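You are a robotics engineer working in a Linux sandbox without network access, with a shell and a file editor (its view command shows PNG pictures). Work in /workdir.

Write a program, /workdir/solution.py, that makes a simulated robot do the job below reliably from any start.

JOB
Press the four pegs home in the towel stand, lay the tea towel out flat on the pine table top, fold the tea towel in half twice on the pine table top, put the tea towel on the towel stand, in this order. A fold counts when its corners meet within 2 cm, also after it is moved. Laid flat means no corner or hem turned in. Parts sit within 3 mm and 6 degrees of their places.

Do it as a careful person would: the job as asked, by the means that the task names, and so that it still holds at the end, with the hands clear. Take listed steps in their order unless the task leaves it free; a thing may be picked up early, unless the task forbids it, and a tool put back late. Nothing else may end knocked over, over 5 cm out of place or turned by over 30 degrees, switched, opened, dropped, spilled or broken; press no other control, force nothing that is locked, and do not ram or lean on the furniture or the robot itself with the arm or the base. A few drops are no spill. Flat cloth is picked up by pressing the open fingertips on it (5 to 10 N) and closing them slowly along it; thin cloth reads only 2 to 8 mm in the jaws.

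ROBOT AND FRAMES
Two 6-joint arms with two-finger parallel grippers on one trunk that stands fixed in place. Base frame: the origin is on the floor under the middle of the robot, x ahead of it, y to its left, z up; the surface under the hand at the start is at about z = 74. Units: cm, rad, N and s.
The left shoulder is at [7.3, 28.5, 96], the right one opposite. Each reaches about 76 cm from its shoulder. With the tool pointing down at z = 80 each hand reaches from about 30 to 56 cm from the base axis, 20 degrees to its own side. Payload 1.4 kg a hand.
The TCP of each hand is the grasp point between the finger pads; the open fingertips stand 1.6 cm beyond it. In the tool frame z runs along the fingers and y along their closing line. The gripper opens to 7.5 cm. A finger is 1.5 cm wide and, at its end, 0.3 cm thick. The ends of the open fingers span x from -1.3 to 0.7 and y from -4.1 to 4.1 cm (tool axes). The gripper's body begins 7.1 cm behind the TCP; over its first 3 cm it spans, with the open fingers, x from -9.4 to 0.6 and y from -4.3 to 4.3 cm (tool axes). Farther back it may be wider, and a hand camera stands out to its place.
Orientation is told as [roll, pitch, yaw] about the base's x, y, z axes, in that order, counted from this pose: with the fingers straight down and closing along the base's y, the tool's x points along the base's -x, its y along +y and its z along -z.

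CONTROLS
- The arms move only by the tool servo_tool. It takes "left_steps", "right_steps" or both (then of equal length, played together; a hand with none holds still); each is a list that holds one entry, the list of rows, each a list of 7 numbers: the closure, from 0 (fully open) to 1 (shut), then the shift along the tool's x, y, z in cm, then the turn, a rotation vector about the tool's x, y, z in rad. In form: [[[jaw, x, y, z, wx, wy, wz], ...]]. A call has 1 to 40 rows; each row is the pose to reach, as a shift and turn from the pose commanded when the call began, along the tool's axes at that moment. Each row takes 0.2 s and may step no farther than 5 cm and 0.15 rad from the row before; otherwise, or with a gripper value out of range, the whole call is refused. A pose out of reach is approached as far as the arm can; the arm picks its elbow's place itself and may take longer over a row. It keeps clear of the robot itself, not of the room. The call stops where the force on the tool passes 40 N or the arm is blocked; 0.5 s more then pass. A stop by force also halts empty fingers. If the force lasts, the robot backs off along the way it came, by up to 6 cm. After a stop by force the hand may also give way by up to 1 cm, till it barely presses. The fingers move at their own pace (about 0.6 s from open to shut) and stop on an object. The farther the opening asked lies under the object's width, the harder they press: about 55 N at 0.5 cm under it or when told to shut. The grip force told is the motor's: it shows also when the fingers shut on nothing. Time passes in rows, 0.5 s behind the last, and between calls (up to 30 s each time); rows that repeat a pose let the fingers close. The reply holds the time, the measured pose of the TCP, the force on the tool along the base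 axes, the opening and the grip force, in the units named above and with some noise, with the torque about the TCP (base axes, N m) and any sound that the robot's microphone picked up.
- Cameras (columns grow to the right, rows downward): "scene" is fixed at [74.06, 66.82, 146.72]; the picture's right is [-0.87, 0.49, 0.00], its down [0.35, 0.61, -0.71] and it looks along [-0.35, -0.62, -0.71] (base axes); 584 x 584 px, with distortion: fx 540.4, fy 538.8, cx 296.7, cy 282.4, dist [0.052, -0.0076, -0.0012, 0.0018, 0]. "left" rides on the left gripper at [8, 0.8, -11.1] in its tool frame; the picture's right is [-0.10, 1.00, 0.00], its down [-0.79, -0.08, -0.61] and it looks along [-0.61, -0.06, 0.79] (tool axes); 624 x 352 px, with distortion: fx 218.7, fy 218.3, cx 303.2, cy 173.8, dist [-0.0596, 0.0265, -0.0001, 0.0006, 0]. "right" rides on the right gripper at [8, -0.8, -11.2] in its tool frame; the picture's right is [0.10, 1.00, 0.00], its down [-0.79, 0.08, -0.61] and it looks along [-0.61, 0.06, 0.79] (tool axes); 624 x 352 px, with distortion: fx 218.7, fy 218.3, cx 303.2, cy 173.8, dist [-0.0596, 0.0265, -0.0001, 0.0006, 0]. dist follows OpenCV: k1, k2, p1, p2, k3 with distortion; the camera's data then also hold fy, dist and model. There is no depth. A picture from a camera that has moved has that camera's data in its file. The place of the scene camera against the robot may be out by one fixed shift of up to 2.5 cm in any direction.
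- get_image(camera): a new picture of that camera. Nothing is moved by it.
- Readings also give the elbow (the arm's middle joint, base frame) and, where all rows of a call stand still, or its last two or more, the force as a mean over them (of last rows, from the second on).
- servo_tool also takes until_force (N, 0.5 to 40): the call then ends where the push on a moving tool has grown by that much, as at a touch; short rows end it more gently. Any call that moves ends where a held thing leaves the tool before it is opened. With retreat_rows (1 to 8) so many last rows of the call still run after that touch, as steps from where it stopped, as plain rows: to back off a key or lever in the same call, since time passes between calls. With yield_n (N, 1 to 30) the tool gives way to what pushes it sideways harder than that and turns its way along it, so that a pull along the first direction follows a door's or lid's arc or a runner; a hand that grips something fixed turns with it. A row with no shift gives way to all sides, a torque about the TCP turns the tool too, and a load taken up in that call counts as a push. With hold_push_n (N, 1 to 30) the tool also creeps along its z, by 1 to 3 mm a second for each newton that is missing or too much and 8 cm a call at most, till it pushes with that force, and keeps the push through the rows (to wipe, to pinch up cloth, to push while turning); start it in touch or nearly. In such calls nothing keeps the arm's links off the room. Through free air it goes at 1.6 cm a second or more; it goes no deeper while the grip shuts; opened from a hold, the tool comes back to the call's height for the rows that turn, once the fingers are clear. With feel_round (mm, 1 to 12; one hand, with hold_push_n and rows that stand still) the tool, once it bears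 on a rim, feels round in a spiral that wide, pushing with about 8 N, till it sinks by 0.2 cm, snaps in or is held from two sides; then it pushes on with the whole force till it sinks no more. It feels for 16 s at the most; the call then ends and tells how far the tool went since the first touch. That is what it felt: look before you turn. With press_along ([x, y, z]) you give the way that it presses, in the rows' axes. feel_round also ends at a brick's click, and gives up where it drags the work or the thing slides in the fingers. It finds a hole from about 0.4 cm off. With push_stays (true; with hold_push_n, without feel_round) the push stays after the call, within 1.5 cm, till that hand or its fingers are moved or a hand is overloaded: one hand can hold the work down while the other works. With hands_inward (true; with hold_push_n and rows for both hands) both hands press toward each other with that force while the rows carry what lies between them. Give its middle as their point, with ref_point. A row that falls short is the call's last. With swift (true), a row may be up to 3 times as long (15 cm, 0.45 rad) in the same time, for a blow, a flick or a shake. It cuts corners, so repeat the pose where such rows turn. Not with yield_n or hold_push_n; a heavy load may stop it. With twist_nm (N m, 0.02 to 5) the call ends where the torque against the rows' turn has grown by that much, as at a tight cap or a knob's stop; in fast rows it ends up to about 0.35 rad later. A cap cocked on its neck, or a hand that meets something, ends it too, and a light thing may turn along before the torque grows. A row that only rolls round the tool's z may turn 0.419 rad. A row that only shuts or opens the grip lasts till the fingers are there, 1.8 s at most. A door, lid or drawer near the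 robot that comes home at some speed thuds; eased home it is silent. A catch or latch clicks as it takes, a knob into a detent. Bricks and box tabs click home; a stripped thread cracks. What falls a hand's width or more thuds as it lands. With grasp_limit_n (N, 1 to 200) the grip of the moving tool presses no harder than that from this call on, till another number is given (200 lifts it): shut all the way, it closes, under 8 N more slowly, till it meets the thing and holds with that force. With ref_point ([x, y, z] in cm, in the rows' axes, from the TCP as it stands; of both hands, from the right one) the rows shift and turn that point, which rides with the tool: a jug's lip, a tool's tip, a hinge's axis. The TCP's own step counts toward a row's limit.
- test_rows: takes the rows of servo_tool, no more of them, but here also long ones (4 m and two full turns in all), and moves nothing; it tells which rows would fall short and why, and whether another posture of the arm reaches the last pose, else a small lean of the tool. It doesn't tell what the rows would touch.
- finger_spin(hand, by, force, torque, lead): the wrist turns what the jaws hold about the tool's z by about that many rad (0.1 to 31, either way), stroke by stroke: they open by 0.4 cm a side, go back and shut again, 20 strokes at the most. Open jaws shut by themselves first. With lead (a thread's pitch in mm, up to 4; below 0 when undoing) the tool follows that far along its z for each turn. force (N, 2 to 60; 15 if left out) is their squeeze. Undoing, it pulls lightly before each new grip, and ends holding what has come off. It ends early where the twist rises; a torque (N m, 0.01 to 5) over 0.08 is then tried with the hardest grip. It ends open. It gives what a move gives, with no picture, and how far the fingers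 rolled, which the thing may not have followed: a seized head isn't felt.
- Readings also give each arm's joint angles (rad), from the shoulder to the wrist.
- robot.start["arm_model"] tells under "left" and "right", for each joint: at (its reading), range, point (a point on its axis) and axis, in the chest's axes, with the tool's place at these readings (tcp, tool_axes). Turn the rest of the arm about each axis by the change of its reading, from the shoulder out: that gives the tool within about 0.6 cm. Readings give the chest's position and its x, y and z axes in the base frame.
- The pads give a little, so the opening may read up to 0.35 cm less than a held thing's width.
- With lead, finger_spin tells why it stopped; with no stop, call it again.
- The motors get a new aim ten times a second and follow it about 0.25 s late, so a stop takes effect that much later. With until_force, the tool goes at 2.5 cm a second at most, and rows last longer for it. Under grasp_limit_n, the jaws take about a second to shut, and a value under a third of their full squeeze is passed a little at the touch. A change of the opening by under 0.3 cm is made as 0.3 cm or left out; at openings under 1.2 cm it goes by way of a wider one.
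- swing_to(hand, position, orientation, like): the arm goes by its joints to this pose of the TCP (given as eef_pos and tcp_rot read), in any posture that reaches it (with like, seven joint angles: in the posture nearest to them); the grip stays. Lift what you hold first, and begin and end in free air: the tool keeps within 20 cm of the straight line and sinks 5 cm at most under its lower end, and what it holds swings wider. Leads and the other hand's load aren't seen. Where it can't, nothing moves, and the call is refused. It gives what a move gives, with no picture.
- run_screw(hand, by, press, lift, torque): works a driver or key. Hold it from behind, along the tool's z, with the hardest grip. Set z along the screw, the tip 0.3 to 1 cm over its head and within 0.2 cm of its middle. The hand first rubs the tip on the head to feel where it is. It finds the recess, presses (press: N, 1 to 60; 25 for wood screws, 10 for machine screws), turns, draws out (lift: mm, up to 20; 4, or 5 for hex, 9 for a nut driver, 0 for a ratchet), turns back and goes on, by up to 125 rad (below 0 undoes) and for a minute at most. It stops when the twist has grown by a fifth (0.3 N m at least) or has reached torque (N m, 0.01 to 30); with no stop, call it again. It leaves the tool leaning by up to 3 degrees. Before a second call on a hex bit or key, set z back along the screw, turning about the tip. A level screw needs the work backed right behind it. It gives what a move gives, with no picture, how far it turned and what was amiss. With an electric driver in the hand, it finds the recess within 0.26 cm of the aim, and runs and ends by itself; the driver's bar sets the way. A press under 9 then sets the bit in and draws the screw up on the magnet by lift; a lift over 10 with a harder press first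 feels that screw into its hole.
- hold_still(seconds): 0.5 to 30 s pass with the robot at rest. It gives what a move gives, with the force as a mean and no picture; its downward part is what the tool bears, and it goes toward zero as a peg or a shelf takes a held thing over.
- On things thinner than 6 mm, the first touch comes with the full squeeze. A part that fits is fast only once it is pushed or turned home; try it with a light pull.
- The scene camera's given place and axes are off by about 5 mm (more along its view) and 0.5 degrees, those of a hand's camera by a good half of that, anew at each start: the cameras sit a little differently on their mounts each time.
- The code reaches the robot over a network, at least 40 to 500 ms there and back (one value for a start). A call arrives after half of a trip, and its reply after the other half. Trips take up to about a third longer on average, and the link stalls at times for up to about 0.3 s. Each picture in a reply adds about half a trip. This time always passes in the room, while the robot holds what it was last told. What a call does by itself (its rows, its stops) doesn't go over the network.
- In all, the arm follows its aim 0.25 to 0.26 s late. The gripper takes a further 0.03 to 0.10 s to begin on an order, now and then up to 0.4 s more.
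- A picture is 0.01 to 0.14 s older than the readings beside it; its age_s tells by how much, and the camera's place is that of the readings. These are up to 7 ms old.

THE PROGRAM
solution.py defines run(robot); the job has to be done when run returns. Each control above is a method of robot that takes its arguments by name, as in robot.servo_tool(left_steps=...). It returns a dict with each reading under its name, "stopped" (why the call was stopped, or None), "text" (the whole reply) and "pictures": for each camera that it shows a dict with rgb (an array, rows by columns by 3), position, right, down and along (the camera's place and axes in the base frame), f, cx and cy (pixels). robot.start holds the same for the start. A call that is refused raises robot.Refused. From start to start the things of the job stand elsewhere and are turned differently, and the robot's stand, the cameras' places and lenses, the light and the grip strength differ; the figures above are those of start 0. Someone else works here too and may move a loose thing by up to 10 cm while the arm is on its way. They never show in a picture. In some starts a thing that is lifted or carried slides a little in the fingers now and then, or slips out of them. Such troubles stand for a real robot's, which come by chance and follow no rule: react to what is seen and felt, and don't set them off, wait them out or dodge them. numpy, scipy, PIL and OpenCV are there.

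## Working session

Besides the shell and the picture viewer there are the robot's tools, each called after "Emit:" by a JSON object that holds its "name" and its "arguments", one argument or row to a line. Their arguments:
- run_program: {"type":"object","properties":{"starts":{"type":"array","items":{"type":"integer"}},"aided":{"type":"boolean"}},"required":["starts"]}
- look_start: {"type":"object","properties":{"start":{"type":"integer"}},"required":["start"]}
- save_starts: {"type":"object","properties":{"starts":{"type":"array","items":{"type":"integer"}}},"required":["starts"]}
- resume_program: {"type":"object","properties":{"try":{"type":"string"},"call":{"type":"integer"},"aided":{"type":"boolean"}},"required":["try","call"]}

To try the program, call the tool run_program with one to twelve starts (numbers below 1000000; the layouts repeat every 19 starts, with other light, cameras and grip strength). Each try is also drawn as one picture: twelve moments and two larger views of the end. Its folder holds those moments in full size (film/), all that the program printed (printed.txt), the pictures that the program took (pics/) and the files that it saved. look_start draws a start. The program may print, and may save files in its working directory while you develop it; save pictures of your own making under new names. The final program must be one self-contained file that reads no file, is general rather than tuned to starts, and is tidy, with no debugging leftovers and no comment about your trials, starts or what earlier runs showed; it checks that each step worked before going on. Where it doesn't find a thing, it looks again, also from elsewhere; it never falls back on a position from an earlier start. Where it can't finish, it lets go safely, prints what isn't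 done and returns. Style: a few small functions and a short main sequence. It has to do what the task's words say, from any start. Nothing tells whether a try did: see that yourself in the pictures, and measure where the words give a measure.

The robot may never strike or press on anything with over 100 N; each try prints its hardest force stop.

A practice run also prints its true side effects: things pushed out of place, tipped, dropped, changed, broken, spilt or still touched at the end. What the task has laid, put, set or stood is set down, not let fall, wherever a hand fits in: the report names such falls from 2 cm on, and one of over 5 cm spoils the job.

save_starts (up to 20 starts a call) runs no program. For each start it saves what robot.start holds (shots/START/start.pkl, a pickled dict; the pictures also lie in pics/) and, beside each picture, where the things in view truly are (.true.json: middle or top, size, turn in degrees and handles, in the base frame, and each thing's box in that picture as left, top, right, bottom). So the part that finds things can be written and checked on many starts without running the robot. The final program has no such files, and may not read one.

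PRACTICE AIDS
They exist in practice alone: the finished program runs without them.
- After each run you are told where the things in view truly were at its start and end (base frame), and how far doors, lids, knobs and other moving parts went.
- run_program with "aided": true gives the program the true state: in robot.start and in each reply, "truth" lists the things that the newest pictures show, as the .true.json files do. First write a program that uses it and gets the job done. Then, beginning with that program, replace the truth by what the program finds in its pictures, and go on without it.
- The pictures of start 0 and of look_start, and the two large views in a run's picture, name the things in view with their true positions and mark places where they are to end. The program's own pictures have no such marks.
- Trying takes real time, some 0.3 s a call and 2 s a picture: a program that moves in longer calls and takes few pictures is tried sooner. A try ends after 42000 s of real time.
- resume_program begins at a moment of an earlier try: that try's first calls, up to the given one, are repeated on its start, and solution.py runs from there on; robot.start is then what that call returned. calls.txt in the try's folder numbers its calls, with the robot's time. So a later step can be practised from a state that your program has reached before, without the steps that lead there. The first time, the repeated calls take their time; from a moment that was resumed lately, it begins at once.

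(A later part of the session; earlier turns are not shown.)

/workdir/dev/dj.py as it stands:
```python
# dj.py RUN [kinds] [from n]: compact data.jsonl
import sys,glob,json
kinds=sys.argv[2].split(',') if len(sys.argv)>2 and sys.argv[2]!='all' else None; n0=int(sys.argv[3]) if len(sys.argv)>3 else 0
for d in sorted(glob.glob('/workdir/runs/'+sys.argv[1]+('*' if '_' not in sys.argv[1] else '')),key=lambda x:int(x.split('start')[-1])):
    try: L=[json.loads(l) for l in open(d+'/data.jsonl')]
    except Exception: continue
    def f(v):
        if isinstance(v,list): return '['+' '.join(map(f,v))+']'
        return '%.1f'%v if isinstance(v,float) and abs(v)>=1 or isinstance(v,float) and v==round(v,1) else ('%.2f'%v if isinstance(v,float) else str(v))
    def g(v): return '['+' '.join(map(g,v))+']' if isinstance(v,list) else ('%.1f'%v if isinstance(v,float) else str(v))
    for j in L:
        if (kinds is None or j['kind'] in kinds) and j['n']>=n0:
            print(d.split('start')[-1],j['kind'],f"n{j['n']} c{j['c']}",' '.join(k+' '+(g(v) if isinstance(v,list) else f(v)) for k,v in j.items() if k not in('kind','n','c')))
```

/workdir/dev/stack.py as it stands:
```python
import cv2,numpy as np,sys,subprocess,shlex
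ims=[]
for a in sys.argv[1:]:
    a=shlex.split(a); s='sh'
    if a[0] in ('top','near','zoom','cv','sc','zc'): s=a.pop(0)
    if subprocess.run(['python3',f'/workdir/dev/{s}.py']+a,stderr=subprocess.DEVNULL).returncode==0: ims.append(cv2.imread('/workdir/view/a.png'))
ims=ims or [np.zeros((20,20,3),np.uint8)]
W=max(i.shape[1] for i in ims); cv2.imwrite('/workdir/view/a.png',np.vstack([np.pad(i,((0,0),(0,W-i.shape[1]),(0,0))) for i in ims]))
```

```bash
cd /workdir
ls runs/108_start128 | head -80 | tr '\n' ' '; python3 dev/dj.py 108_start128 flat,face,corner | cut -c1-220; python3 dev/dj.py 108_start131 flat | cut -c1-220; sed -n 1,200p dev/spy.py
```

```text
calls.txt data.jsonl film film.png fits.pk log.txt pics printed.txt solution.py v001_scene.pkl v002_right.pkl v003_right.pkl v004_left.pkl v005_left.pkl v006_scene.pkl v007_right.pkl v008_right.pkl v009_right.pkl v010_right.pkl v011_scene.pkl v012_left.pkl v013_left.pkl v014_left.pkl v015_left.pkl v016_left.pkl v017_left.pkl v018_left.pkl v019_left.pkl v020_left.pkl v021_right.pkl v022_right.pkl v023_right.pkl v024_right.pkl v025_scene.pkl v026_left.pkl v027_left.pkl v028_left.pkl v029_left.pkl v030_left.pkl v031_left.pkl v032_left.pkl v033_left.pkl v034_right.pkl v035_right.pkl v036_right.pkl v037_right.pkl v038_scene.pkl v039_left.pkl v040_left.pkl v041_left.pkl v042_left.pkl v043_left.pkl v044_left.pkl v045_left.pkl v046_left.pkl v047_right.pkl v048_right.pkl v049_right.pkl v050_right.pkl v051_right.pkl v052_scene.pkl v053_left.pkl v054_left.pkl v055_left.pkl v056_left.pkl v057_left.pkl v058_left.pkl v059_left.pkl v060_right.pkl v061_right.pkl v062_right.pkl v063_scene.pkl v064_scene.pkl v065_right.pkl v066_right.pkl v067_right.pkl v068_scene.pkl v069_scene.pkl v070_right.pkl v071_scene.pkl 128 corner n66 c254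 which A inward -51 found [43.9 -16.3] true [[0.0 0.2 0.1]]
128 corner n67 c257 which B inward 39 found [45.9 -40.4] true [[-0.0 -0.1 0.1]]
128 corner n70 c270 which B inward 39 found [48.2 -44.7] true [[0.1 -0.1 0.1]]
128 corner n73 c279 which B inward 50 found [48.2 -47.1] true [[0.1 -0.1 0.0]]
128 face n75 c293 side right w 0.17 jaws [[-0.1 0.1 -2.0]] at [[-2.3 0.2 0.0]] lean 37
128 corner n80 c309 which A inward -35 found [30.5 -1.3] true [[0.1 -0.1 0.1]]
128 corner n83 c320 which A inward -54 found [26.9 -1.5] true [[0.3 -0.1 0.7]]
128 face n85 c335 side left w 0.23 jaws [[0.6 -0.0 -1.5]] at [[-2.4 0.2 0.7]] lean 31
128 flat n88 c348 ok False seen [34.1 39.4 33.6 37.8] area 0.95 open 1.0 top 1.2 sides [33.5 40.0 34.0 37.8] z [0.8 0.1 0.1 0.1]
128 corner n89 c351 which A inward -29 found [39.2 -3.2] true [[-0.1 -0.3 0.8]]
128 corner n90 c354 which B inward 61 found [48.0 -35.5] true [[-0.2 -0.1 0.1]]
128 corner n93 c369 which B inward 61 found [48.3 -44.4] true [[0.1 -0.1 0.1]]
128 corner n96 c378 which B inward 62 found [48.4 -46.5] true [[0.1 -0.1 0.1]]
128 corner n99 c387 which B inward 61 found [48.3 -46.6] true [[0.1 -0.1 0.1]]
128 face n101 c402 side right w 0.17 jaws [[0.1 0.1 -1.4]] at [[-1.5 -0.2 0.1]] lean 37
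128 corner n106 c414 which A inward -35 found [30.2 -1.1] true [[0.1 -0.2 0.4]]
128 corner n109 c424 which A inward -45 found [27.2 -0.9] true [[0.3 -0.1 0.8]]
128 face n111 c438 side left w 0.23 jaws [[0.1 -0.1 -1.9]] at [[-2.0 0.1 0.8]] lean 34
128 flat n114 c451 ok False seen [33.6 39.5 33.8 37.7] area 0.95 open 1.0 top 1.1 sides [33.7 40.1 33.8 37.8] z [0.3 0.3 0.1 0.1]
128 corner n115 c454 which A inward -29 found [39.0 -2.7] true [[-0.1 -0.2 0.3]]
128 corner n116 c457 which B inward 61 found [47.6 -35.1] true [[-0.2 -0.1 0.3]]
128 corner n119 c471 which B inward 61 found [48.5 -44.3] true [[-0.0 -0.1 0.1]]
128 corner n122 c480 which B inward 64 found [48.6 -46.6] true [[0.0 -0.0 0.1]]
128 face n124 c494 side right w 0.12 jaws [[-0.1 0.2 -1.2]] at [[-1.5 -0.2 0.1]] lean 37
128 corner n129 c505 which A inward -35 found [30.4 -2.0] true [[-0.0 -0.3 0.1]]
128 corner n132 c515 which A inward -43 found [27.4 -1.7] true [[0.2 -0.1 -0.2]]
128 face n134 c529 side left w 0.2 jaws [[0.1 -0.1 -1.7]] at [[-1.9 0.2 -0.2]] lean 34
128 flat n137 c542 ok False seen [34.1 39.3 33.9 37.8] area 0.95 open 1.0 top 1.1 sides [33.8 40.0 34.0 38.2] z [0.5 0.1 0.1 0.1]
131 flat n86 c343 ok False seen [32.8 39.5 34.1 38.0] area 0.94 open 0.98 top 1.5 sides [33.5 40.0 34.0 37.6] z [0.9 0.1 0.1 0.1]
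131 flat n111 c446 ok False seen [33.4 39.4 34.1 37.9] area 0.95 open 0.99 top 1.4 sides [33.5 39.8 34.0 38.2] z [0.2 0.1 0.1 0.1]
131 flat n136 c551 ok False seen [33.4 39.5 34.0 38.0] area 0.95 open 1.0 top 1.3 sides [33.5 39.9 34.0 38.4] z [0.4 0.1 0.1 0.1]


# ---- cloth diagnostics
import json
OUT = open('data.jsonl', 'w')
def rec(kind, **k):
    print(json.dumps(dict(kind=kind, n=DBG['n'], c=DBG['calls']) | {a: (np.round(b, 2).tolist() if isinstance(b, (np.ndarray, float, list)) else b) for a, b in k.items()}), file=OUT, flush=True)
def towel():
    T = truth('tea towel'); return T[0] if T else None
def rel(c, o, t): return (np.array(c) - o) @ np.array([way(t), way(t + 90), UP]).T
def spread(c): return norm(c[:, None] - c).max()
def peek():
    DBG['cell'].scene(); T = towel()
    if T is None: DBG['cell'].left.look(); T = towel()
    return T
def wrap(name, after):
    f = globals()[name]
    def g(*a, **k):
        r = f(*a, **k)
        try: after(r, *a, **k)
        except Exception: log('spy failed', name, traceback.format_exc().splitlines()[-1])
        return r
    globals()[name] = g
_init = Cell.__init__
def _keep(self, robot): _init(self, robot); DBG['cell'] = self
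Cell.__init__ = _keep
def _corner(r, view, guess, inward, spread=4):
    T = towel(); c = np.array(T['own_corners']); near = [i for i in range(4) if norm(c[i] - guess) < 8]; P = c[near] if near else np.array(T['corners'])[[norm(np.array(T['corners']) - guess).argmin()]]
    rec('corner', which=''.join('ABCD'[i] for i in near) or 'K', inward=round(float(inward)), found=None if r is None else r[:2], true=rel(P, at(guess if r is None else r, 74), inward))
wrap('find_corner', _corner)
def _held(kind, arms):
    T = peek(); c = np.array(T['own_corners'])
    for a in arms:
        a.look(); q = (c - a.tip()) @ a.pose()[1]; rec(kind, side=a.side, w=a.width(), jaws=q[norm(q) < 7], **DBG['before'])
wrap('pinch', lambda r, arm, *a: _held('pinch', [arm]))
_scoop = scoop
def scoop(arm, lip, overhang, inward, side):
    c = np.array((towel() or peek())['own_corners']); q = rel(c, lip, inward)
    try:
        r = _scoop(arm, lip, overhang, inward, side)
    finally:
        DBG['before'] = dict(at=q[norm(q) < 6], lean=round(float(np.degrees(np.arccos(-arm.goal()[1][2, 2]))))); _held('face', [arm])
    rec('reach', r=rel(r, lip, inward)[:2]); return r
_pat = iron_corner
def iron_corner(arm, corner, inward, facing):
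    c0 = np.array(peek()['own_corners']); _pat(arm, corner, inward, facing); arm.look(); T = towel() or peek(); c = np.array(T['own_corners'])
    if T['lies_open'] > 0.8: rec('iron0', z0=float(c0[0, 2] - 74), z=c[:, 2] - 74)
    elif norm(c[0] - c[1]) > 15: rec('iron1', AD=rel(c[0], c[3], inward + 45), BC=rel(c[1], c[2], inward + 45), top=T['top_z'] - 74, rimz=np.array(T['corners'])[:, 2] - 74)
    else: rec('iron2', at=rel(c, c[2], inward), w0=float(spread(c0)), w1=float(spread(c)), top=T['top_z'] - 74)
def _laid(r, cell, tips, course, *a):
    T = peek(); c = np.array(T['own_corners'])
    if norm(c[0] - c[1]) > 15: rec('fold1', AD=rel(c[0], c[3], course), BC=rel(c[1], c[2], course), D=c[3] - [0, 0, 74], course=float(course))
    else: rec('fold2', miss=rel(c, c[1:3].mean(0), course), worst=float(spread(c)), S=c[1:3].mean(0) - [0, 0, 74], course=float(course), rim=np.array(T['corners'])[:, :2])
wrap('lay_onto', _laid)
def _flat(r, corners, area):
    T = peek(); c = np.array(T['own_corners']); rec('flat', ok=bool(r), seen=norm(corners - np.roll(corners, -1, 0)), area=area / 1360, open=T['lies_open'], top=T['top_z'] - 74, sides=norm(c - np.roll(c, -1, 0)), z=c[:, 2] - 74)
wrap('lies_flat', _flat)
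wrap('find_tray', lambda r, view: rec('tray', off=None if r is None else r.mean(0) - truth('peg tray')[0]['centre']))
def _end(r, cell, *a):
    T = peek(); c = np.array(T['own_corners']); rec('end', miss=rel(c, c.mean(0), cell.stand[2]), worst=float(spread(c)), centre=np.array(T['centre']) - at(cell.stand, BOARD), open=T['lies_open'])
wrap('put_on_stand', _end)
_close = close_slowly
def close_slowly(arm, pose):
    arm.look(); T = towel() or peek(); c = np.array(T['own_corners']); R = arm.pose()[1]; q = rel(c, arm.tip(), heading(-R[:, 0]))
    DBG['before'] = dict(at=q[norm(q) < 5], roll=round(float(np.degrees(np.arcsin(R[2, 1]))), 1), tilt=round(float(np.degrees(np.arcsin(R[2, 0])))), open=arm.width())
    _close(arm, pose)
_let = let_go
def let_go(cell, *arms):
    for a in arms:
        a.look(); T = towel() or peek(); c = np.array(T['own_corners']); R = a.pose()[1]; t = heading(R[:, 2]); near = [i for i in range(4) if norm(c[i] - a.tip()) < 6]
        rec('release', side=a.side, which=''.join('ABCD'[i] for i in near), jaws=((c - a.tip()) @ R)[near], at=rel(c[near], at(a.tip(), 74), t), h=float(a.tip()[2] - 74), miss=rel(a.tip(), DBG.get('tips', {}).get(a, a.tip()), t), t=round(float(t)), lean=round(float(np.degrees(np.arccos(-R[2, 2])))))
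    together({arm: arm.goal() for arm in arms}, jaw=0.72); arms[0].look(); c1 = np.array((towel() or peek())['own_corners'])
    _let(cell, *arms); c2 = np.array(peek()['own_corners']); rec('flop', opened=c1 - c, backed=c2 - c1)
_draw = draw
def draw(vectors, *a):
    c0 = np.array(peek()['own_corners']); _draw(vectors, *a); c = np.array(peek()['own_corners']); t = truth('peg tray')
    rec('slide', asked=[v[:2].tolist() for v in vectors.values()], went=c - c0, tray=t and t[0]['centre'][:2])
_settle = settle
def settle(tips, *a, **k): DBG['tips'] = tips; _settle(tips, *a, **k)
def _ironed(r, *a):
    T = peek(); c = np.array(T['own_corners']); t = r[1] + 90; rec('iron1', AD=rel(c[0], c[3], t), BC=rel(c[1], c[2], t), top=T['top_z'] - 74)
wrap('fold_once', _ironed)
```

```bash
cd /workdir; python3 dev/stack.py "sc 108_start128:88,108_start128:114,108_start128:137,108_start131:86 380 26 60,-12,74" ; grep -h '"flat"' runs/10[5-8]_start*/data.jsonl | python3 -c "
import sys,json
for l in sys.stdin:
    d=json.loads(l); print(d['ok'],d['seen'],d['sides'],round(d['top'],1),d['z'],d['open'],d['area'])
"
```

```text
True [33.5, 39.89, 33.58, 39.5] [33.54, 39.91, 33.8, 39.66] 0.8 [0.3, 0.1, 0.1, 0.1] 1.0 0.98
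True [32.5, 39.31, 33.52, 39.34] [33.61, 39.95, 33.98, 39.63] 0.9 [0.6, 0.1, 0.1, 0.1] 1.0 0.96
True [33.86, 39.89, 33.76, 39.46] [33.75, 39.94, 33.86, 39.45] 0.9 [0.5, 0.1, 0.1, 0.1] 1.0 0.98
True [33.08, 39.22, 33.39, 39.7] [33.72, 40.03, 33.89, 39.76] 0.6 [0.5, 0.1, 0.1, 0.1] 1.0 0.97
True [32.6, 39.44, 33.52, 39.05] [33.33, 40.09, 34.08, 39.13] 1.0 [0.4, 0.1, 0.1, 0.1] 1.0 0.95
True [33.15, 39.38, 33.39, 39.22] [33.73, 39.97, 34.04, 39.52] 0.8 [0.3, 0.1, 0.1, 0.1] 1.0 0.95
True [33.14, 39.68, 33.54, 38.96] [33.54, 39.97, 34.0, 39.05] 1.1 [0.1, 0.2, 0.1, 0.1] 1.0 0.96
True [33.52, 39.44, 33.47, 38.81] [33.62, 39.99, 34.03, 39.16] 0.9 [0.1, 0.2, 0.1, 0.1] 1.0 0.96
True [32.8, 39.54, 33.67, 39.31] [33.6, 39.93, 33.91, 39.48] 0.9 [0.3, 0.1, 0.1, 0.1] 1.0 0.96
True [33.18, 39.74, 33.96, 39.1] [33.42, 39.82, 34.01, 39.13] 1.3 [0.1, 0.1, 0.1, 0.1] 1.0 0.96
True [33.08, 39.5, 33.57, 39.2] [33.45, 39.87, 34.0, 39.28] 1.0 [0.4, 0.2, 0.1, 0.1] 1.0 0.96
True [33.23, 39.85, 33.52, 39.5] [33.14, 40.05, 33.96, 39.61] 0.8 [0.3, 0.1, 0.1, 0.1] 1.0 0.97
True [33.18, 40.02, 33.82, 39.15] [33.42, 40.03, 34.13, 39.27] 1.2 [0.1, 0.1, 0.1, 0.1] 1.0 0.97
True [33.71, 39.27, 33.91, 39.31] [33.79, 39.92, 34.05, 39.25] 1.0 [0.2, 0.1, 0.1, 0.1] 1.0 0.97
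True [33.78, 39.62, 33.62, 39.38] [33.9, 39.85, 33.94, 39.66] 0.9 [0.5, 0.1, 0.1, 0.1] 1.0 0.97
True [33.57, 39.74, 33.96, 39.01] [33.33, 40.03, 34.03, 39.27] 1.2 [0.3, 0.1, 0.1, 0.1] 1.0 0.96
True [32.76, 39.54, 33.58, 39.5] [33.68, 40.03, 33.87, 39.56] 0.8 [0.6, 0.1, 0.1, 0.1] 1.0 0.97
True [33.58, 39.46, 33.74, 39.69] [33.36, 39.77, 33.77, 39.73] 0.8 [0.3, 0.3, 0.1, 0.1] 1.0 0.97
True [32.4, 39.44, 33.23, 39.44] [33.53, 39.97, 33.84, 39.53] 0.9 [0.4, 0.1, 0.1, 0.1] 1.0 0.95
True [32.76, 39.66, 33.76, 38.86] [33.62, 39.99, 34.03, 39.05] 1.2 [0.5, 0.1, 0.1, 0.1] 1.0 0.96
True [33.08, 39.46, 33.71, 39.4] [33.48, 39.75, 33.79, 39.72] 0.7 [0.6, 0.1, 0.1, 0.1] 1.0 0.97
True [32.11, 39.38, 33.42, 39.05] [32.84, 40.13, 33.98, 39.25] 1.0 [0.1, 0.2, 0.1, 0.1] 1.0 0.94
True [33.28, 40.01, 34.3, 39.2] [33.65, 39.97, 34.0, 39.33] 1.1 [0.1, 0.2, 0.1, 0.1] 1.0 0.96
True [33.52, 39.55, 34.05, 39.05] [33.67, 39.94, 34.03, 39.3] 0.9 [0.1, 0.1, 0.1, 0.1] 1.0 0.97
True [34.39, 39.78, 33.57, 38.96] [33.74, 40.04, 33.86, 39.15] 1.1 [0.3, 0.1, 0.1, 0.1] 1.0 0.97
True [32.79, 39.55, 33.72, 39.15] [33.25, 39.94, 34.01, 39.39] 1.2 [0.1, 0.1, 0.1, 0.1] 1.0 0.95
True [33.34, 39.73, 33.67, 39.18] [33.66, 40.07, 33.98, 39.52] 0.9 [0.1, 0.1, 0.1, 0.1] 1.0 0.97
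True [32.74, 39.46, 33.81, 39.29] [33.65, 40.01, 33.88, 39.45] 0.8 [0.1, 0.1, 0.1, 0.1] 1.0 0.97
True [32.84, 39.62, 33.57, 39.16] [33.21, 39.99, 33.84, 39.5] 0.8 [0.1, 0.1, 0.1, 0.1] 1.0 0.96
True [32.84, 39.73, 33.38, 39.24] [33.43, 40.1, 33.93, 39.3] 1.0 [0.6, 0.1, 0.1, 0.1] 1.0 0.96
True [32.79, 39.31, 33.42, 39.25] [33.5, 39.93, 33.96, 39.72] 0.8 [0.4, 0.1, 0.1, 0.1] 1.0 0.96
True [32.42, 39.01, 33.8, 39.17] [32.75, 39.26, 34.03, 39.43] 1.5 [0.1, 0.5, 0.1, 0.1] 1.0 0.96
False [33.19, 40.17, 34.16, 37.72] [33.58, 39.93, 34.06, 37.67] 1.5 [0.5, 0.1, 0.1, 0.1] 0.99 0.94
False [33.3, 40.22, 34.29, 37.78] [33.55, 40.03, 34.03, 37.45] 1.3 [0.8, 0.3, 0.1, 0.1] 0.98 0.94
True [33.35, 39.37, 33.71, 38.22] [33.59, 39.94, 33.78, 38.01] 1.2 [0.7, 0.3, 0.1, 0.1] 0.99 0.94
True [33.08, 39.92, 33.4, 38.13] [33.62, 39.87, 33.95, 38.3] 1.5 [0.5, 0.1, 0.1, 0.1] 0.99 0.94
False [32.84, 39.73, 33.84, 37.72] [33.67, 40.0, 34.12, 37.63] 1.5 [0.9, 0.2, 0.1, 0.1] 0.99 0.94
False [33.19, 39.5, 33.96, 37.64] [33.56, 39.93, 33.96, 37.87] 1.3 [0.9, 0.2, 0.1, 0.1] 0.99 0.94
True [33.33, 39.58, 33.68, 38.23] [33.85, 40.07, 34.07, 38.38] 1.1 [1.0, 0.3, 0.1, 0.1] 1.0 0.95
False [34.6, 37.09, 33.8, 39.2] [32.74, 39.48, 34.04, 39.53] 1.2 [0.1, 0.1, 0.1, 0.1] 1.0 0.96
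True [32.84, 39.49, 33.77, 39.1] [33.23, 39.86, 34.01, 39.22] 0.7 [0.2, 0.2, 0.1, 0.1] 1.0 0.96
True [33.0, 39.7, 33.57, 39.01] [33.5, 39.92, 33.86, 39.28] 0.9 [0.1, 0.3, 0.1, 0.1] 1.0 0.96
True [32.95, 39.89, 33.76, 39.03] [33.09, 40.09, 33.91, 39.13] 1.0 [0.3, 0.2, 0.1, 0.1] 1.0 0.97
True [33.47, 39.68, 33.57, 39.29] [33.54, 39.91, 33.98, 39.39] 0.8 [0.3, 0.1, 0.1, 0.1] 1.0 0.97
False [34.12, 39.37, 33.58, 37.75] [33.51, 39.97, 33.96, 37.81] 1.2 [0.8, 0.1, 0.1, 0.1] 1.0 0.95
False [33.63, 39.5, 33.77, 37.66] [33.67, 40.07, 33.84, 37.82] 1.1 [0.3, 0.3, 0.1, 0.1] 1.0 0.95
False [34.15, 39.34, 33.93, 37.84] [33.84, 39.99, 34.01, 38.18] 1.1 [0.5, 0.1, 0.1, 0.1] 1.0 0.95
True [33.08, 39.68, 33.47, 38.95] [33.55, 39.94, 33.83, 39.18] 1.1 [0.3, 0.3, 0.1, 0.1] 1.0 0.96
False [32.78, 39.45, 34.09, 37.95] [33.51, 39.99, 34.03, 37.63] 1.5 [0.9, 0.1, 0.1, 0.1] 0.98 0.94
False [33.43, 39.35, 34.09, 37.86] [33.46, 39.84, 33.96, 38.2] 1.4 [0.2, 0.1, 0.1, 0.1] 0.99 0.95
False [33.38, 39.49, 34.03, 37.99] [33.53, 39.85, 33.96, 38.41] 1.3 [0.4, 0.1, 0.1, 0.1] 1.0 0.95
```

View /workdir/view/a.png

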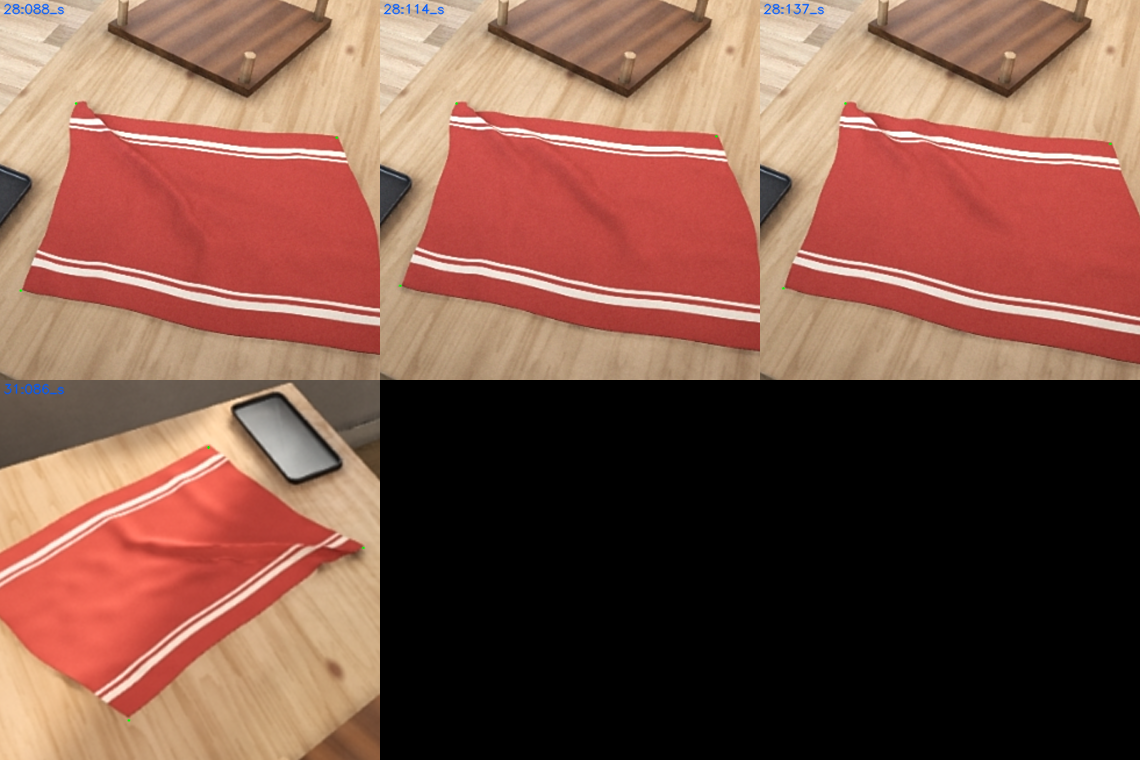

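```bash
cd /workdir; diff runs/107_start114/solution.py runs/108_start128/solution.py; for s in 121 123 128 131 119 122 126; do python3 dev/dj.py 108_start$s slide | head -4 | cut -c1-200; done; cat dev/sc.py | head -40
```

```text
969,970c969,971
<         turn, start = lean(inward, tilt) @ hand(inward + side), overhang + 1.2 - 2.4 * np.tan(np.radians(tilt))
<         path = [tip_at(lower_finger(*place), turn) for place in ((4.5, 3), (4.5, 0), (start + 1.6, -2.4))]
---
>         turn, below = lean(inward, tilt) @ hand(inward + side), np.clip(OPENING * np.sin(np.radians(tilt)) - 1.2, 2, 3.2)
>         start = max(overhang + 1.2 - below * np.tan(np.radians(tilt)), 1.0)
>         path = [tip_at(lower_finger(*place), turn) for place in ((4.5, 3), (4.5, 0), (start + 1.6, -below))]
976c977
<         settle({arm: lower_finger(start + share * (0.3 - start), 2.7 * share - 2.4, arm.jaw)}, steps=5)
---
>         settle({arm: lower_finger(start + share ** 2 * (0.3 - start), (below + 0.3) * share - below, arm.jaw)}, steps=5)
1003,1005c1004,1006
<     normal, (wanted, thickness) = edge[1], {1: (2.05, 0.07), 2: (2.1, 0.21), 4: (2.35, 0.345)}[layers]
<     for farther in (0, 0.6, 1.0) if layers > 1 else (0, 0, 0.3):
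<         corner, diagonal, overhang = jut_out(arm, edge, corner, diagonal, inward + side, wanted + farther, layers == 1)
---
>     normal = edge[1]
>     for wanted in (2.05, 2.05, 2.4):
>         corner, diagonal, overhang = jut_out(arm, edge, corner, diagonal, inward + side, wanted, layers == 1)
1011c1012
<         if holds_cloth(arm) and arm.width() > thickness:
---
>         if holds_cloth(arm):
1121,1122c1122,1124
<     beside, inset = goal + [-3, 28.5, 0], 2.7 * way(course - 45) + 0.1 * UP
<     press_on(left, first + inset, left.placed(beside + inset, hand(-55))[1], 1.0)
---
>     beside, inset = goal + [-3, 28.5, 0], 3.0 * way(course - 45) + 0.1 * UP
>     farthest = max(first, beside, key=lambda place: norm(place - left.root))
>     press_on(left, first + inset, left.placed(farthest + inset, hand(-135), margins=[3.0])[1], 1.0)
1214c1216
<                                   (left, near + 1.1 * way(course) + 0.35 * way(course - 90), course - 45)):
---
>                                   (left, near + 2.2 * way(course), course - 45)):
1258c1260
<     tip = corner + depth + 0.9 * way(inward) - 0.6 * way(course + 90)
---
>     tip = corner + depth + 0.9 * way(inward) - 0.5 * way(course + 90)
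121 slide n70 c274 asked [[0.7 0.6] [2.2 -4.0]] went [[1.3 1.0 0.1] [2.6 -3.7 0.0] [0.0 0.0 0.0] [0.0 0.0 0.0]] tray [37.0 -31.3]
121 slide n73 c283 asked [[-0.0 -2.8]] went [[0.0 0.0 0.0] [0.1 -2.4 0.1] [0.0 0.0 0.0] [0.0 0.0 0.0]] tray [37.0 -31.3]
121 slide n78 c307 asked [[-3.6 14.6]] went [[-3.8 14.5 0.1] [0.5 14.3 1.4] [-0.8 0.0 0.0] [3.7 0.5 0.0]] tray [37.0 -31.3]
121 slide n80 c313 asked [[-11.0 0.0]] went [[-11.7 -1.1 -0.2] [-2.0 9.0 1.0] [-2.3 6.7 0.0] [-6.4 16.1 0.0]] tray [37.0 -31.3]
123 slide n66 c266 asked [[1.1 0.4] [1.9 -4.0]] went [[1.6 0.3 0.0] [2.1 -4.2 0.0] [0.0 0.0 0.0] [0.0 0.0 0.0]] tray [37.9 -31.9]
123 slide n69 c281 asked [[-0.0 -1.7]] went [[0.0 0.0 0.0] [-0.2 -1.7 -0.1] [0.0 0.0 0.0] [0.0 0.0 0.0]] tray [37.9 -31.9]
123 slide n74 c307 asked [[-3.9 14.2]] went [[-4.1 14.4 -0.5] [0.4 14.0 1.5] [-0.1 0.0 0.0] [2.8 -0.1 0.0]] tray [37.9 -31.9]
123 slide n76 c313 asked [[-11.0 0.0]] went [[-11.0 -0.4 0.0] [-2.1 8.9 1.2] [-2.7 5.7 0.0] [-5.3 13.9 0.0]] tray [37.9 -31.9]
128 slide n69 c266 asked [[1.1 0.4] [2.1 -4.1]] went [[1.5 0.4 0.1] [2.0 -3.7 0.1] [0.0 0.0 0.0] [0.0 0.0 0.0]] tray [36.6 -31.4]
128 slide n72 c275 asked [[-0.0 -2.3]] went [[0.0 0.0 0.0] [0.1 -2.3 0.0] [0.3 0.0 0.0] [0.0 0.0 0.0]] tray [36.6 -31.4]
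128 slide n77 c299 asked [[-3.6 14.4]] went [[-3.8 14.4 -0.4] [1.0 14.3 1.6] [-0.2 0.0 0.0] [3.6 1.0 0.0]] tray [36.6 -31.4]
128 slide n79 c305 asked [[-11.0 0.0]] went [[-11.2 -0.6 -0.2] [-1.9 8.8 1.1] [-2.3 5.8 0.0] [-5.4 14.2 0.0]] tray [36.6 -31.4]
131 slide n68 c262 asked [[1.0 0.2] [2.0 -4.2]] went [[1.7 0.1 0.4] [2.2 -4.3 0.0] [0.0 0.0 0.0] [0.0 0.0 0.0]] tray [37.1 -31.2]
131 slide n71 c271 asked [[-0.0 -1.9]] went [[0.0 0.0 0.0] [0.1 -1.8 -0.2] [0.1 0.0 0.0] [0.0 0.0 0.0]] tray [37.1 -31.2]
131 slide n76 c298 asked [[-3.6 14.7]] went [[-3.7 14.7 -0.5] [0.4 14.6 1.7] [-0.1 0.0 0.0] [3.5 0.8 0.0]] tray [37.1 -31.2]
131 slide n78 c304 asked [[-11.0 0.0]] went [[-10.9 -0.4 -0.1] [-2.0 9.0 0.8] [-2.5 5.8 0.0] [-5.4 14.2 0.0]] tray [37.1 -31.2]
119 slide n70 c270 asked [[0.8 0.4] [1.9 -4.2]] went [[1.4 0.4 0.4] [1.9 -4.2 0.0] [0.0 0.0 0.0] [0.0 0.0 0.0]] tray [37.9 -31.3]
119 slide n73 c279 asked [[-0.0 -1.9]] went [[0.0 0.0 0.0] [0.1 -1.8 0.0] [0.2 0.0 0.0] [0.0 0.0 0.0]] tray [37.9 -31.3]
119 slide n78 c302 asked [[-3.4 14.5]] went [[-3.8 14.4 -0.8] [0.9 14.6 1.7] [-0.4 -0.1 0.0] [2.9 0.3 0.0]] tray [37.9 -31.3]
119 slide n80 c308 asked [[-11.0 0.0]] went [[-11.1 -0.5 0.0] [-2.0 8.8 1.1] [-2.7 6.1 0.0] [-5.2 14.3 0.0]] tray [37.9 -31.3]
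122 slide n68 c262 asked [[1.0 0.3] [1.9 -4.2]] went [[1.5 0.2 0.0] [1.8 -3.8 0.0] [0.0 0.0 0.0] [0.0 0.0 0.0]] tray [37.3 -27.9]
122 slide n71 c271 asked [[-0.0 -2.5]] went [[0.0 0.0 0.0] [0.1 -2.2 -0.1] [0.2 0.0 0.0] [0.0 0.0 0.0]] tray [37.3 -27.9]
122 slide n76 c297 asked [[-3.9 13.8]] went [[-4.0 13.5 0.0] [0.2 13.7 1.5] [0.0 0.0 0.0] [2.2 -0.1 0.0]] tray [37.3 -27.9]
122 slide n78 c303 asked [[-11.0 0.0]] went [[-11.0 -0.1 0.0] [-2.0 8.9 1.2] [-2.4 4.6 0.0] [-4.3 10.8 0.0]] tray [37.3 -27.9]
126 slide n70 c271 asked [[0.7 0.4] [1.8 -4.0]] went [[1.4 0.6 0.0] [1.9 -4.0 0.0] [0.0 0.0 0.0] [0.0 0.0 0.0]] tray [36.6 -31.9]
126 slide n73 c280 asked [[-0.0 -1.9]] went [[0.0 0.0 0.0] [0.4 -2.4 -0.2] [0.3 0.0 0.0] [0.0 0.0 0.0]] tray [36.6 -31.9]
126 slide n78 c304 asked [[-3.3 14.5]] went [[-3.3 14.7 0.3] [0.7 14.2 1.7] [-0.8 -0.1 0.0] [3.3 0.1 0.0]] tray [36.6 -31.9]
126 slide n80 c310 asked [[-11.0 0.0]] went [[-11.2 -0.6 -0.3] [-2.0 9.1 1.1] [-2.2 6.2 0.0] [-5.5 14.7 0.0]] tray [36.6 -31.9]
# sc.py RUN:n,RUN:n size half [x,y,z]: scene crops about a place
exec(open('/workdir/dev/dv.py').read())
size=int(sys.argv[2]); half=float(sys.argv[3]); o=np.array(list(map(float,sys.argv[4].split(',')))) if len(sys.argv)>4 else np.array([48,-3,76.]); T=[]
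for x in sys.argv[1].split(','):
    r,n=x.split(':'); v=saved(r,int(n)); p=v.project(o); k=half/norm(o-v.eye)*v.focal[0]
    uv=[v.project(np.array(t['own_corners'])) for t in v.truth or [] if t['name']=='tea towel']
    T.append(tile2(v,uv,r[-2:]+':'+v.name[:5],size,(p[0],p[1],k)))
show(T,min(len(T),1200//size))
```

```bash
cd /workdir; python3 dev/stack.py "cv 108_start128:66,108_start128:80,108_start128:83,108_start119:67,108_start119:81,107_start116:81,107_start117:80 - 290 9"; grep -h '"which": "A"' runs/107_start116/data.jsonl runs/107_start117/data.jsonl runs/108_start119/data.jsonl | cut -c1-150 | head -20
```

```text
{"kind": "corner", "n": 66, "c": 256, "which": "A", "inward": -51, "found": [44.24, -16.31], "true": [[-0.18, -0.04, 0.1]]}
{"kind": "corner", "n": 80, "c": 322, "which": "A", "inward": -35, "found": [30.33, -1.61], "true": [[-0.51, 0.5, 0.1]]}
{"kind": "corner", "n": 83, "c": 332, "which": "A", "inward": -39, "found": [27.22, -1.91], "true": [[-0.4, 0.46, 0.3]]}
{"kind": "corner", "n": 88, "c": 358, "which": "A", "inward": -33, "found": [40.33, -2.87], "true": [[-0.34, -0.26, 0.1]]}
{"kind": "corner", "n": 102, "c": 414, "which": "A", "inward": -35, "found": [30.57, -2.99], "true": [[-0.53, 0.11, 0.1]]}
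{"kind": "corner", "n": 105, "c": 425, "which": "A", "inward": -20, "found": [27.43, -3.24], "true": [[-0.27, 0.37, -0.1]]}
{"kind": "corner", "n": 66, "c": 254, "which": "A", "inward": -51, "found": [44.49, -16.33], "true": [[-0.34, -0.22, 0.1]]}
{"kind": "corner", "n": 80, "c": 307, "which": "A", "inward": -35, "found": [29.72, -2.6], "true": [[-0.09, 0.43, 0.4]]}
{"kind": "corner", "n": 83, "c": 318, "which": "A", "inward": -51, "found": [27.84, -2.42], "true": [[-0.13, 0.19, 0.3]]}
{"kind": "corner", "n": 88, "c": 343, "which": "A", "inward": -31, "found": [40.17, -2.72], "true": [[-0.57, -0.55, 0.6]]}
{"kind": "corner", "n": 102, "c": 395, "which": "A", "inward": -35, "found": [29.64, -2.22], "true": [[-0.14, 0.3, 0.3]]}
{"kind": "corner", "n": 105, "c": 407, "which": "A", "inward": -27, "found": [27.41, -2.17], "true": [[0.14, 0.37, 0.4]]}
{"kind": "corner", "n": 67, "c": 256, "which": "A", "inward": -51, "found": [44.17, -16.46], "true": [[-0.25, 0.11, 0.1]]}
{"kind": "corner", "n": 81, "c": 312, "which": "A", "inward": -35, "found": [30.24, -1.69], "true": [[-0.23, 0.44, 0.1]]}
{"kind": "corner", "n": 84, "c": 323, "which": "A", "inward": -51, "found": [27.83, -1.97], "true": [[-0.32, 0.34, 0.0]]}
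{"kind": "corner", "n": 89, "c": 350, "which": "A", "inward": -38, "found": [39.76, -2.84], "true": [[-0.31, -0.19, 0.1]]}
{"kind": "corner", "n": 103, "c": 406, "which": "A", "inward": -35, "found": [30.26, -2.29], "true": [[-0.33, 0.37, 0.1]]}
{"kind": "corner", "n": 106, "c": 417, "which": "A", "inward": -28, "found": [27.17, -2.2], "true": [[-0.03, 0.54, -0.3]]}
```

View /workdir/view/a.png

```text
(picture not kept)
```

```bash
cd /workdir; python3 dev/stack.py "zc 108_start128:66,108_start128:80,108_start128:83,108_start119:67,108_start119:81,108_start119:84,107_start116:80,107_start117:80 290 9 0"
```

```text
(no output)
```

View /workdir/view/a.png

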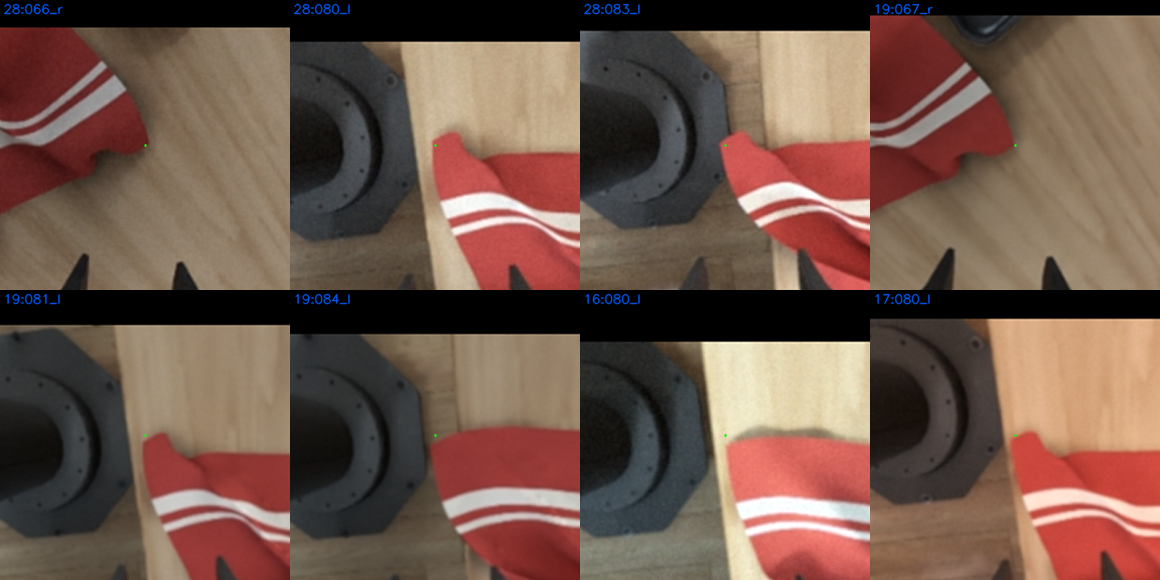

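```bash
cd /workdir; cat > dev/aa.py <<'E'
import sys,json,glob
out=[]
for r in sys.argv[1].split(','):
    D=[json.loads(l) for l in open(f'/workdir/runs/{r}/data.jsonl')]
    f=next(d for d in D if d['kind']=='face' and d['side']=='left')
    A=[d['n'] for d in D if d['kind']=='corner' and d['which']=='A' and d['n']<f['n']][1:]
    out+= [f'{r}:{A[0]}',f'{r}:{A[-1]}']
print(','.join(out))
E
L=$(python3 dev/aa.py 108_start121,108_start123,108_start131,108_start122,108_start126,108_start130,107_start109,107_start110,107_start111,107_start112,107_start113,107_start117); python3 dev/stack.py "zc $L 200 8 0"; ls runs | grep 107_
```

```text
107_start107
107_start108
107_start109
107_start111
107_start112
107_start113
107_start114
107_start115
107_start116
107_start117
107_start118
107_start129Traceback (most recent call last):
  File "/workdir/dev/aa.py", line 4, in <module>
    D=[json.loads(l) for l in open(f'/workdir/runs/{r}/data.jsonl')]
                              ~~~~^^^^^^^^^^^^^^^^^^^^^^^^^^^^^^^^^
FileNotFoundError: [Errno 2] No such file or directory: '/workdir/runs/107_start110/data.jsonl'
```

View /workdir/view/a.png

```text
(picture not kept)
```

```bash
cd /workdir; L=$(python3 dev/aa.py 108_start121,108_start123,108_start131,108_start122,108_start126,108_start130,107_start109,107_start108,107_start111,107_start112,107_start113,107_start117); python3 dev/stack.py "zc $L 200 8 0"
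```

```text
(no output)
```

View /workdir/view/a.png

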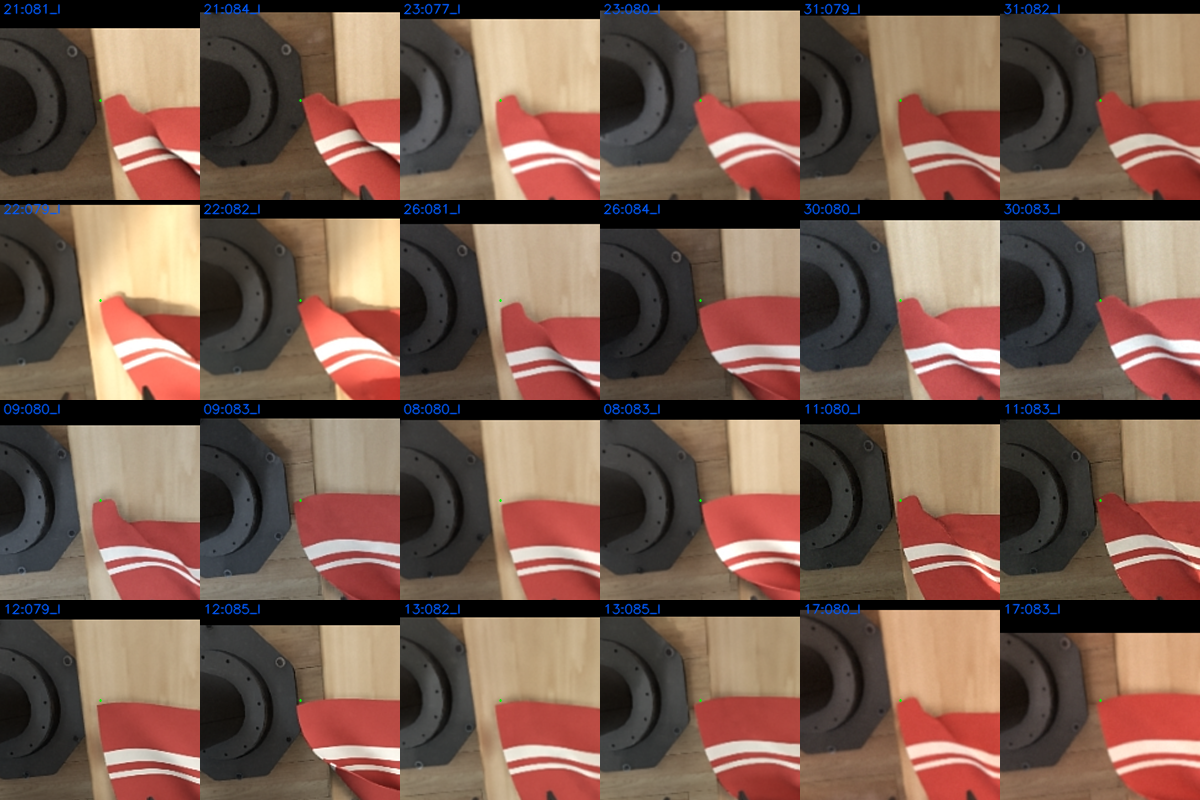

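```bash
cd /workdir; python3 dev/dj.py 108_start124 corner,face,reach,release,flop,fold1,iron1,fold2,iron2,end 125 | cut -c1-230; grep -v -E "peck|fit|press|peg|held|carried|DONE|shifts" runs/108_start124/log.txt | cut -c1-170 | tail -22
```

```text
124 corner n127 c495 which A inward -22 found [27.5 -3.0] true [[0.1 0.3 0.0]]
124 face n129 c510 side left w 0.16 jaws [[0.5 -0.1 -1.8]] at [[-1.9 0.7 0.0]] lean 31
124 reach n129 c510 r [-0.4 -0.0]
124 corner n130 c516 which D inward 25 found [30.7 -7.5] true [[0.0 0.4 0.1]]
124 corner n131 c518 which C inward 115 found [62.9 -18.7] true [[0.6 0.2 0.1]]
124 corner n132 c521 which BC inward 116 found [62.8 -19.9] true [[3.6 -0.8 2.8] [0.5 0.3 0.1]]
124 release n133 c529 side right which BC jaws [[0.5 0.4 -1.1] [3.2 -2.1 -1.2]] at [[-0.8 0.6 2.5] [-3.7 0.2 0.1]] h 1.7 miss [0.1 0.2 -0.1] t 69 lean 40
124 release n134 c531 side left which AD jaws [[0.4 0.3 -1.5] [-0.8 -3.7 -0.2]] at [[-0.6 0.4 3.3] [-3.2 -1.1 0.1]] h 1.9 miss [0.1 -0.2 0.1] t 20 lean 32
124 flop n136 c543 opened [[0.3 -5.4 -2.2] [1.4 -2.6 -1.7] [0.6 -0.7 0.0] [0.8 -0.5 0.0]] backed [[0.0 0.0 0.0] [0.0 0.0 0.0] [0.0 0.0 0.0] [0.0 0.0 0.0]]
124 fold1 n137 c544 AD [-2.0 -2.2 1.0] BC [1.3 -1.1 0.7] D [31.6 -7.1 0.1] course 70.7
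124 iron1 n138 c555 AD [-2.0 -2.2 1.0] BC [1.4 -1.1 0.7] top 1.9
124 corner n139 c558 which AD inward 26 found [32.2 -7.0] true [[-0.6 -2.9 1.1] [-0.7 0.1 0.1]]
124 corner n142 c568 which AD inward 26 found [27.8 -7.0] true [[-0.5 -3.1 0.7] [-0.5 0.1 -0.2]]
124 face n144 c583 side right w 0.24 jaws [[4.2 -0.0 -1.1] [0.7 0.4 -2.0]] at [[-0.9 -3.8 0.7] [-2.3 -1.0 -0.2]] lean 34
124 reach n144 c583 r [-0.3 0.0]
124 corner n145 c587 which K inward -54 found [35.4 8.5] true [[-0.3 0.6 0.6]]
124 corner n149 c601 which BC inward 31 found [30.3 -7.0] true [[0.5 2.8 0.2] [-0.6 0.1 0.3]]
124 corner n150 c603 which K inward -59 found [37.1 11.3] true [[-0.2 0.8 0.2]]
124 corner n151 c606 which ABCD inward 25 found [30.1 -6.4] true [[0.8 -5.1 4.8] [-0.1 2.5 0.2] [-0.9 -0.2 0.3] [1.6 -1.5 5.9]]
124 release n152 c613 side right which ABCD jaws [[4.1 0.2 -1.1] [-2.0 4.1 -0.7] [0.8 3.8 -0.8] [0.7 0.3 -2.1]] at [[-1.0 -4.1 2.5] [-3.6 2.3 0.2] [-3.6 -0.5 0.3] [-1.5 -0.7 3.4]] h 1.9 miss [0.1 0.2 0.1] t 4 lean 35
124 release n153 c615 side left which  jaws [] at [] h 1.8 miss [0.1 -0.0 -0.0] t -57 lean 25
124 flop n155 c624 opened [[-0.7 -0.1 -2.1] [0.0 0.0 0.0] [0.1 0.0 0.0] [-0.9 0.0 -1.1]] backed [[0.0 0.0 -0.3] [0.0 0.0 -0.1] [0.0 0.0 -0.2] [-0.7 0.1 -1.9]]
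124 fold2 n156 c625 miss [[3.7 -3.8 0.0] [-0.6 1.3 0.0] [0.6 -1.3 0.0] [1.0 -1.0 0.3]] worst 6.7 S [28.9 -5.2 0.1] course -20.4 rim [[43.8 -14.3] [50.9 4.5] [38.0 11.9] [29.0 -6.6]]
124 corner n158 c629 which ABCD inward 25 found [28.9 -7.2] true [[0.7 -3.5 0.1] [1.2 3.1 0.1] [0.3 0.5 0.1] [0.7 0.4 0.4]]
124 iron2 n159 c637 at [[0.4 -4.0 0.0] [1.0 2.6 -0.1] [0.0 0.0 0.0] [0.4 -0.1 0.2]] w0 6.7 w1 6.7 top 3.8
124 corner n161 c641 which ABCD inward 25 found [28.6 -6.7] true [[0.6 -3.5 0.1] [1.3 3.2 0.0] [0.3 0.5 0.1] [0.7 0.5 0.3]]
124 corner n164 c651 which ABCD inward 25 found [26.9 -6.2] true [[0.5 -3.7 0.1] [1.4 2.9 -0.4] [0.2 0.4 -0.1] [0.6 0.3 0.3]]
124 corner n167 c661 which ABCD inward 25 found [27.9 -6.2] true [[0.5 -3.6 0.1] [1.3 2.9 0.0] [0.2 0.3 0.0] [0.6 0.2 0.3]]
124 face n169 c675 side left w 0.24 jaws [[-4.0 -0.7 -1.0] [2.7 -3.2 0.9] [-0.2 -0.1 -1.5] [-0.3 0.0 -1.6]] at [[-0.6 -3.8 0.1] [-0.9 2.8 0.0] [-1.5 0.0 0.0] [-1.1 0.0 0.3]] lean 34
124 reach n169 c675 r [-0.4 -0.0]
124 release n170 c680 side left which CD jaws [[-0.3 0.1 -1.9] [-0.5 0.1 -1.9]] at [[-1.1 -0.3 4.6] [-1.2 -0.5 4.6]] h 3.1 miss [21.6 27.8 1.6] t 16 lean 40
124 flop n172 c687 opened [[0.0 0.0 0.0] [0.0 -0.1 -0.1] [-0.4 -0.1 -1.0] [-0.1 0.3 -1.1]] backed [[0.0 0.0 0.0] [0.0 0.0 0.0] [-0.6 0.1 -1.8] [-0.4 0.2 -1.3]]
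124 corner n174 c691 which CD inward 16 found [41.9 27.0] true [[0.1 -0.1 1.8] [0.7 0.2 2.2]]
124 iron2 n175 c699 at [[20.8 -6.3 0.0] [8.6 -3.9 0.0] [0.0 0.0 0.0] [0.6 0.2 0.2]] w0 21.5 w1 21.7 top 7.0
124 end n176 c701 miss [[13.3 -3.9 -0.1] [1.1 -1.4 -0.1] [-7.5 2.5 -0.1] [-6.9 2.7 0.1]] worst 21.7 centre [6.1 2.6 1.2] open 0.27
  30.6 c18 p6 calibration [51.77, 29.62, 15.9] [[-0.05, 0.16, 0.08], [0.39, 3.81, -0.1], [1.12, 1.43, -3.11]] [-0.79, 0.35, -0.89] 3.38 [4, 3, 3, 4, 3] [51.4, 29.5, 74.8]
 102.1 c63 p18   !! servo_tool snap None
 183.7 c116 p31   !! servo_tool snap None
 261.2 c167 p44   !! servo_tool snap None
 344.8 c223 p58   !! servo_tool snap None
 371.9 c240 p63 room [29.62, -8.2, 74.0] [48.0, -45.32, 74.0]
 422.2 c272 p72 edge grip right 2.5 51.64 60
 479.3 c312 p82 edge grip left 1.84 -33.96 0
 506.3 c330 p84   width [0.16, 0.2] [0.16, 0.16] 54.8 54.9
 574.2 c370 p95 edge grip right 1.87 57.24 60
 626.3 c406 p105 edge grip left 2.31 -21.16 0
 651.9 c423 p107   width [0.2, 0.2] [0.16, 0.16] 54.7 23.0
 715.3 c459 p117 edge grip right 1.67 61.89 60
 767.4 c495 p127 edge grip left 2.14 -21.02 0
 791.0 c512 p129   width [0.16, 0.16] [0.16, 0.12] 54.4 55.6
 810.8 c521 p132 close look True -1.15 -0.29
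 824.7 c532 p134   !! left hand out of reach, approached as far as the arm can row 1 (row 1: the arm can't take that pose from this posture; short by 0.0 cm and 0.07 rad)
 889.7 c568 p142 edge grip right 1.82 25.73 0
 929.0 c593 p146   width [0.72, 0.24] [0.16, 0.24] 52.2 54.7
 931.0 c596 p148 span 15.03
 955.2 c606 p151 close look True -0.41 0.49
1034.0 c661 p167 edge grip left 1.67 24.56 15
```

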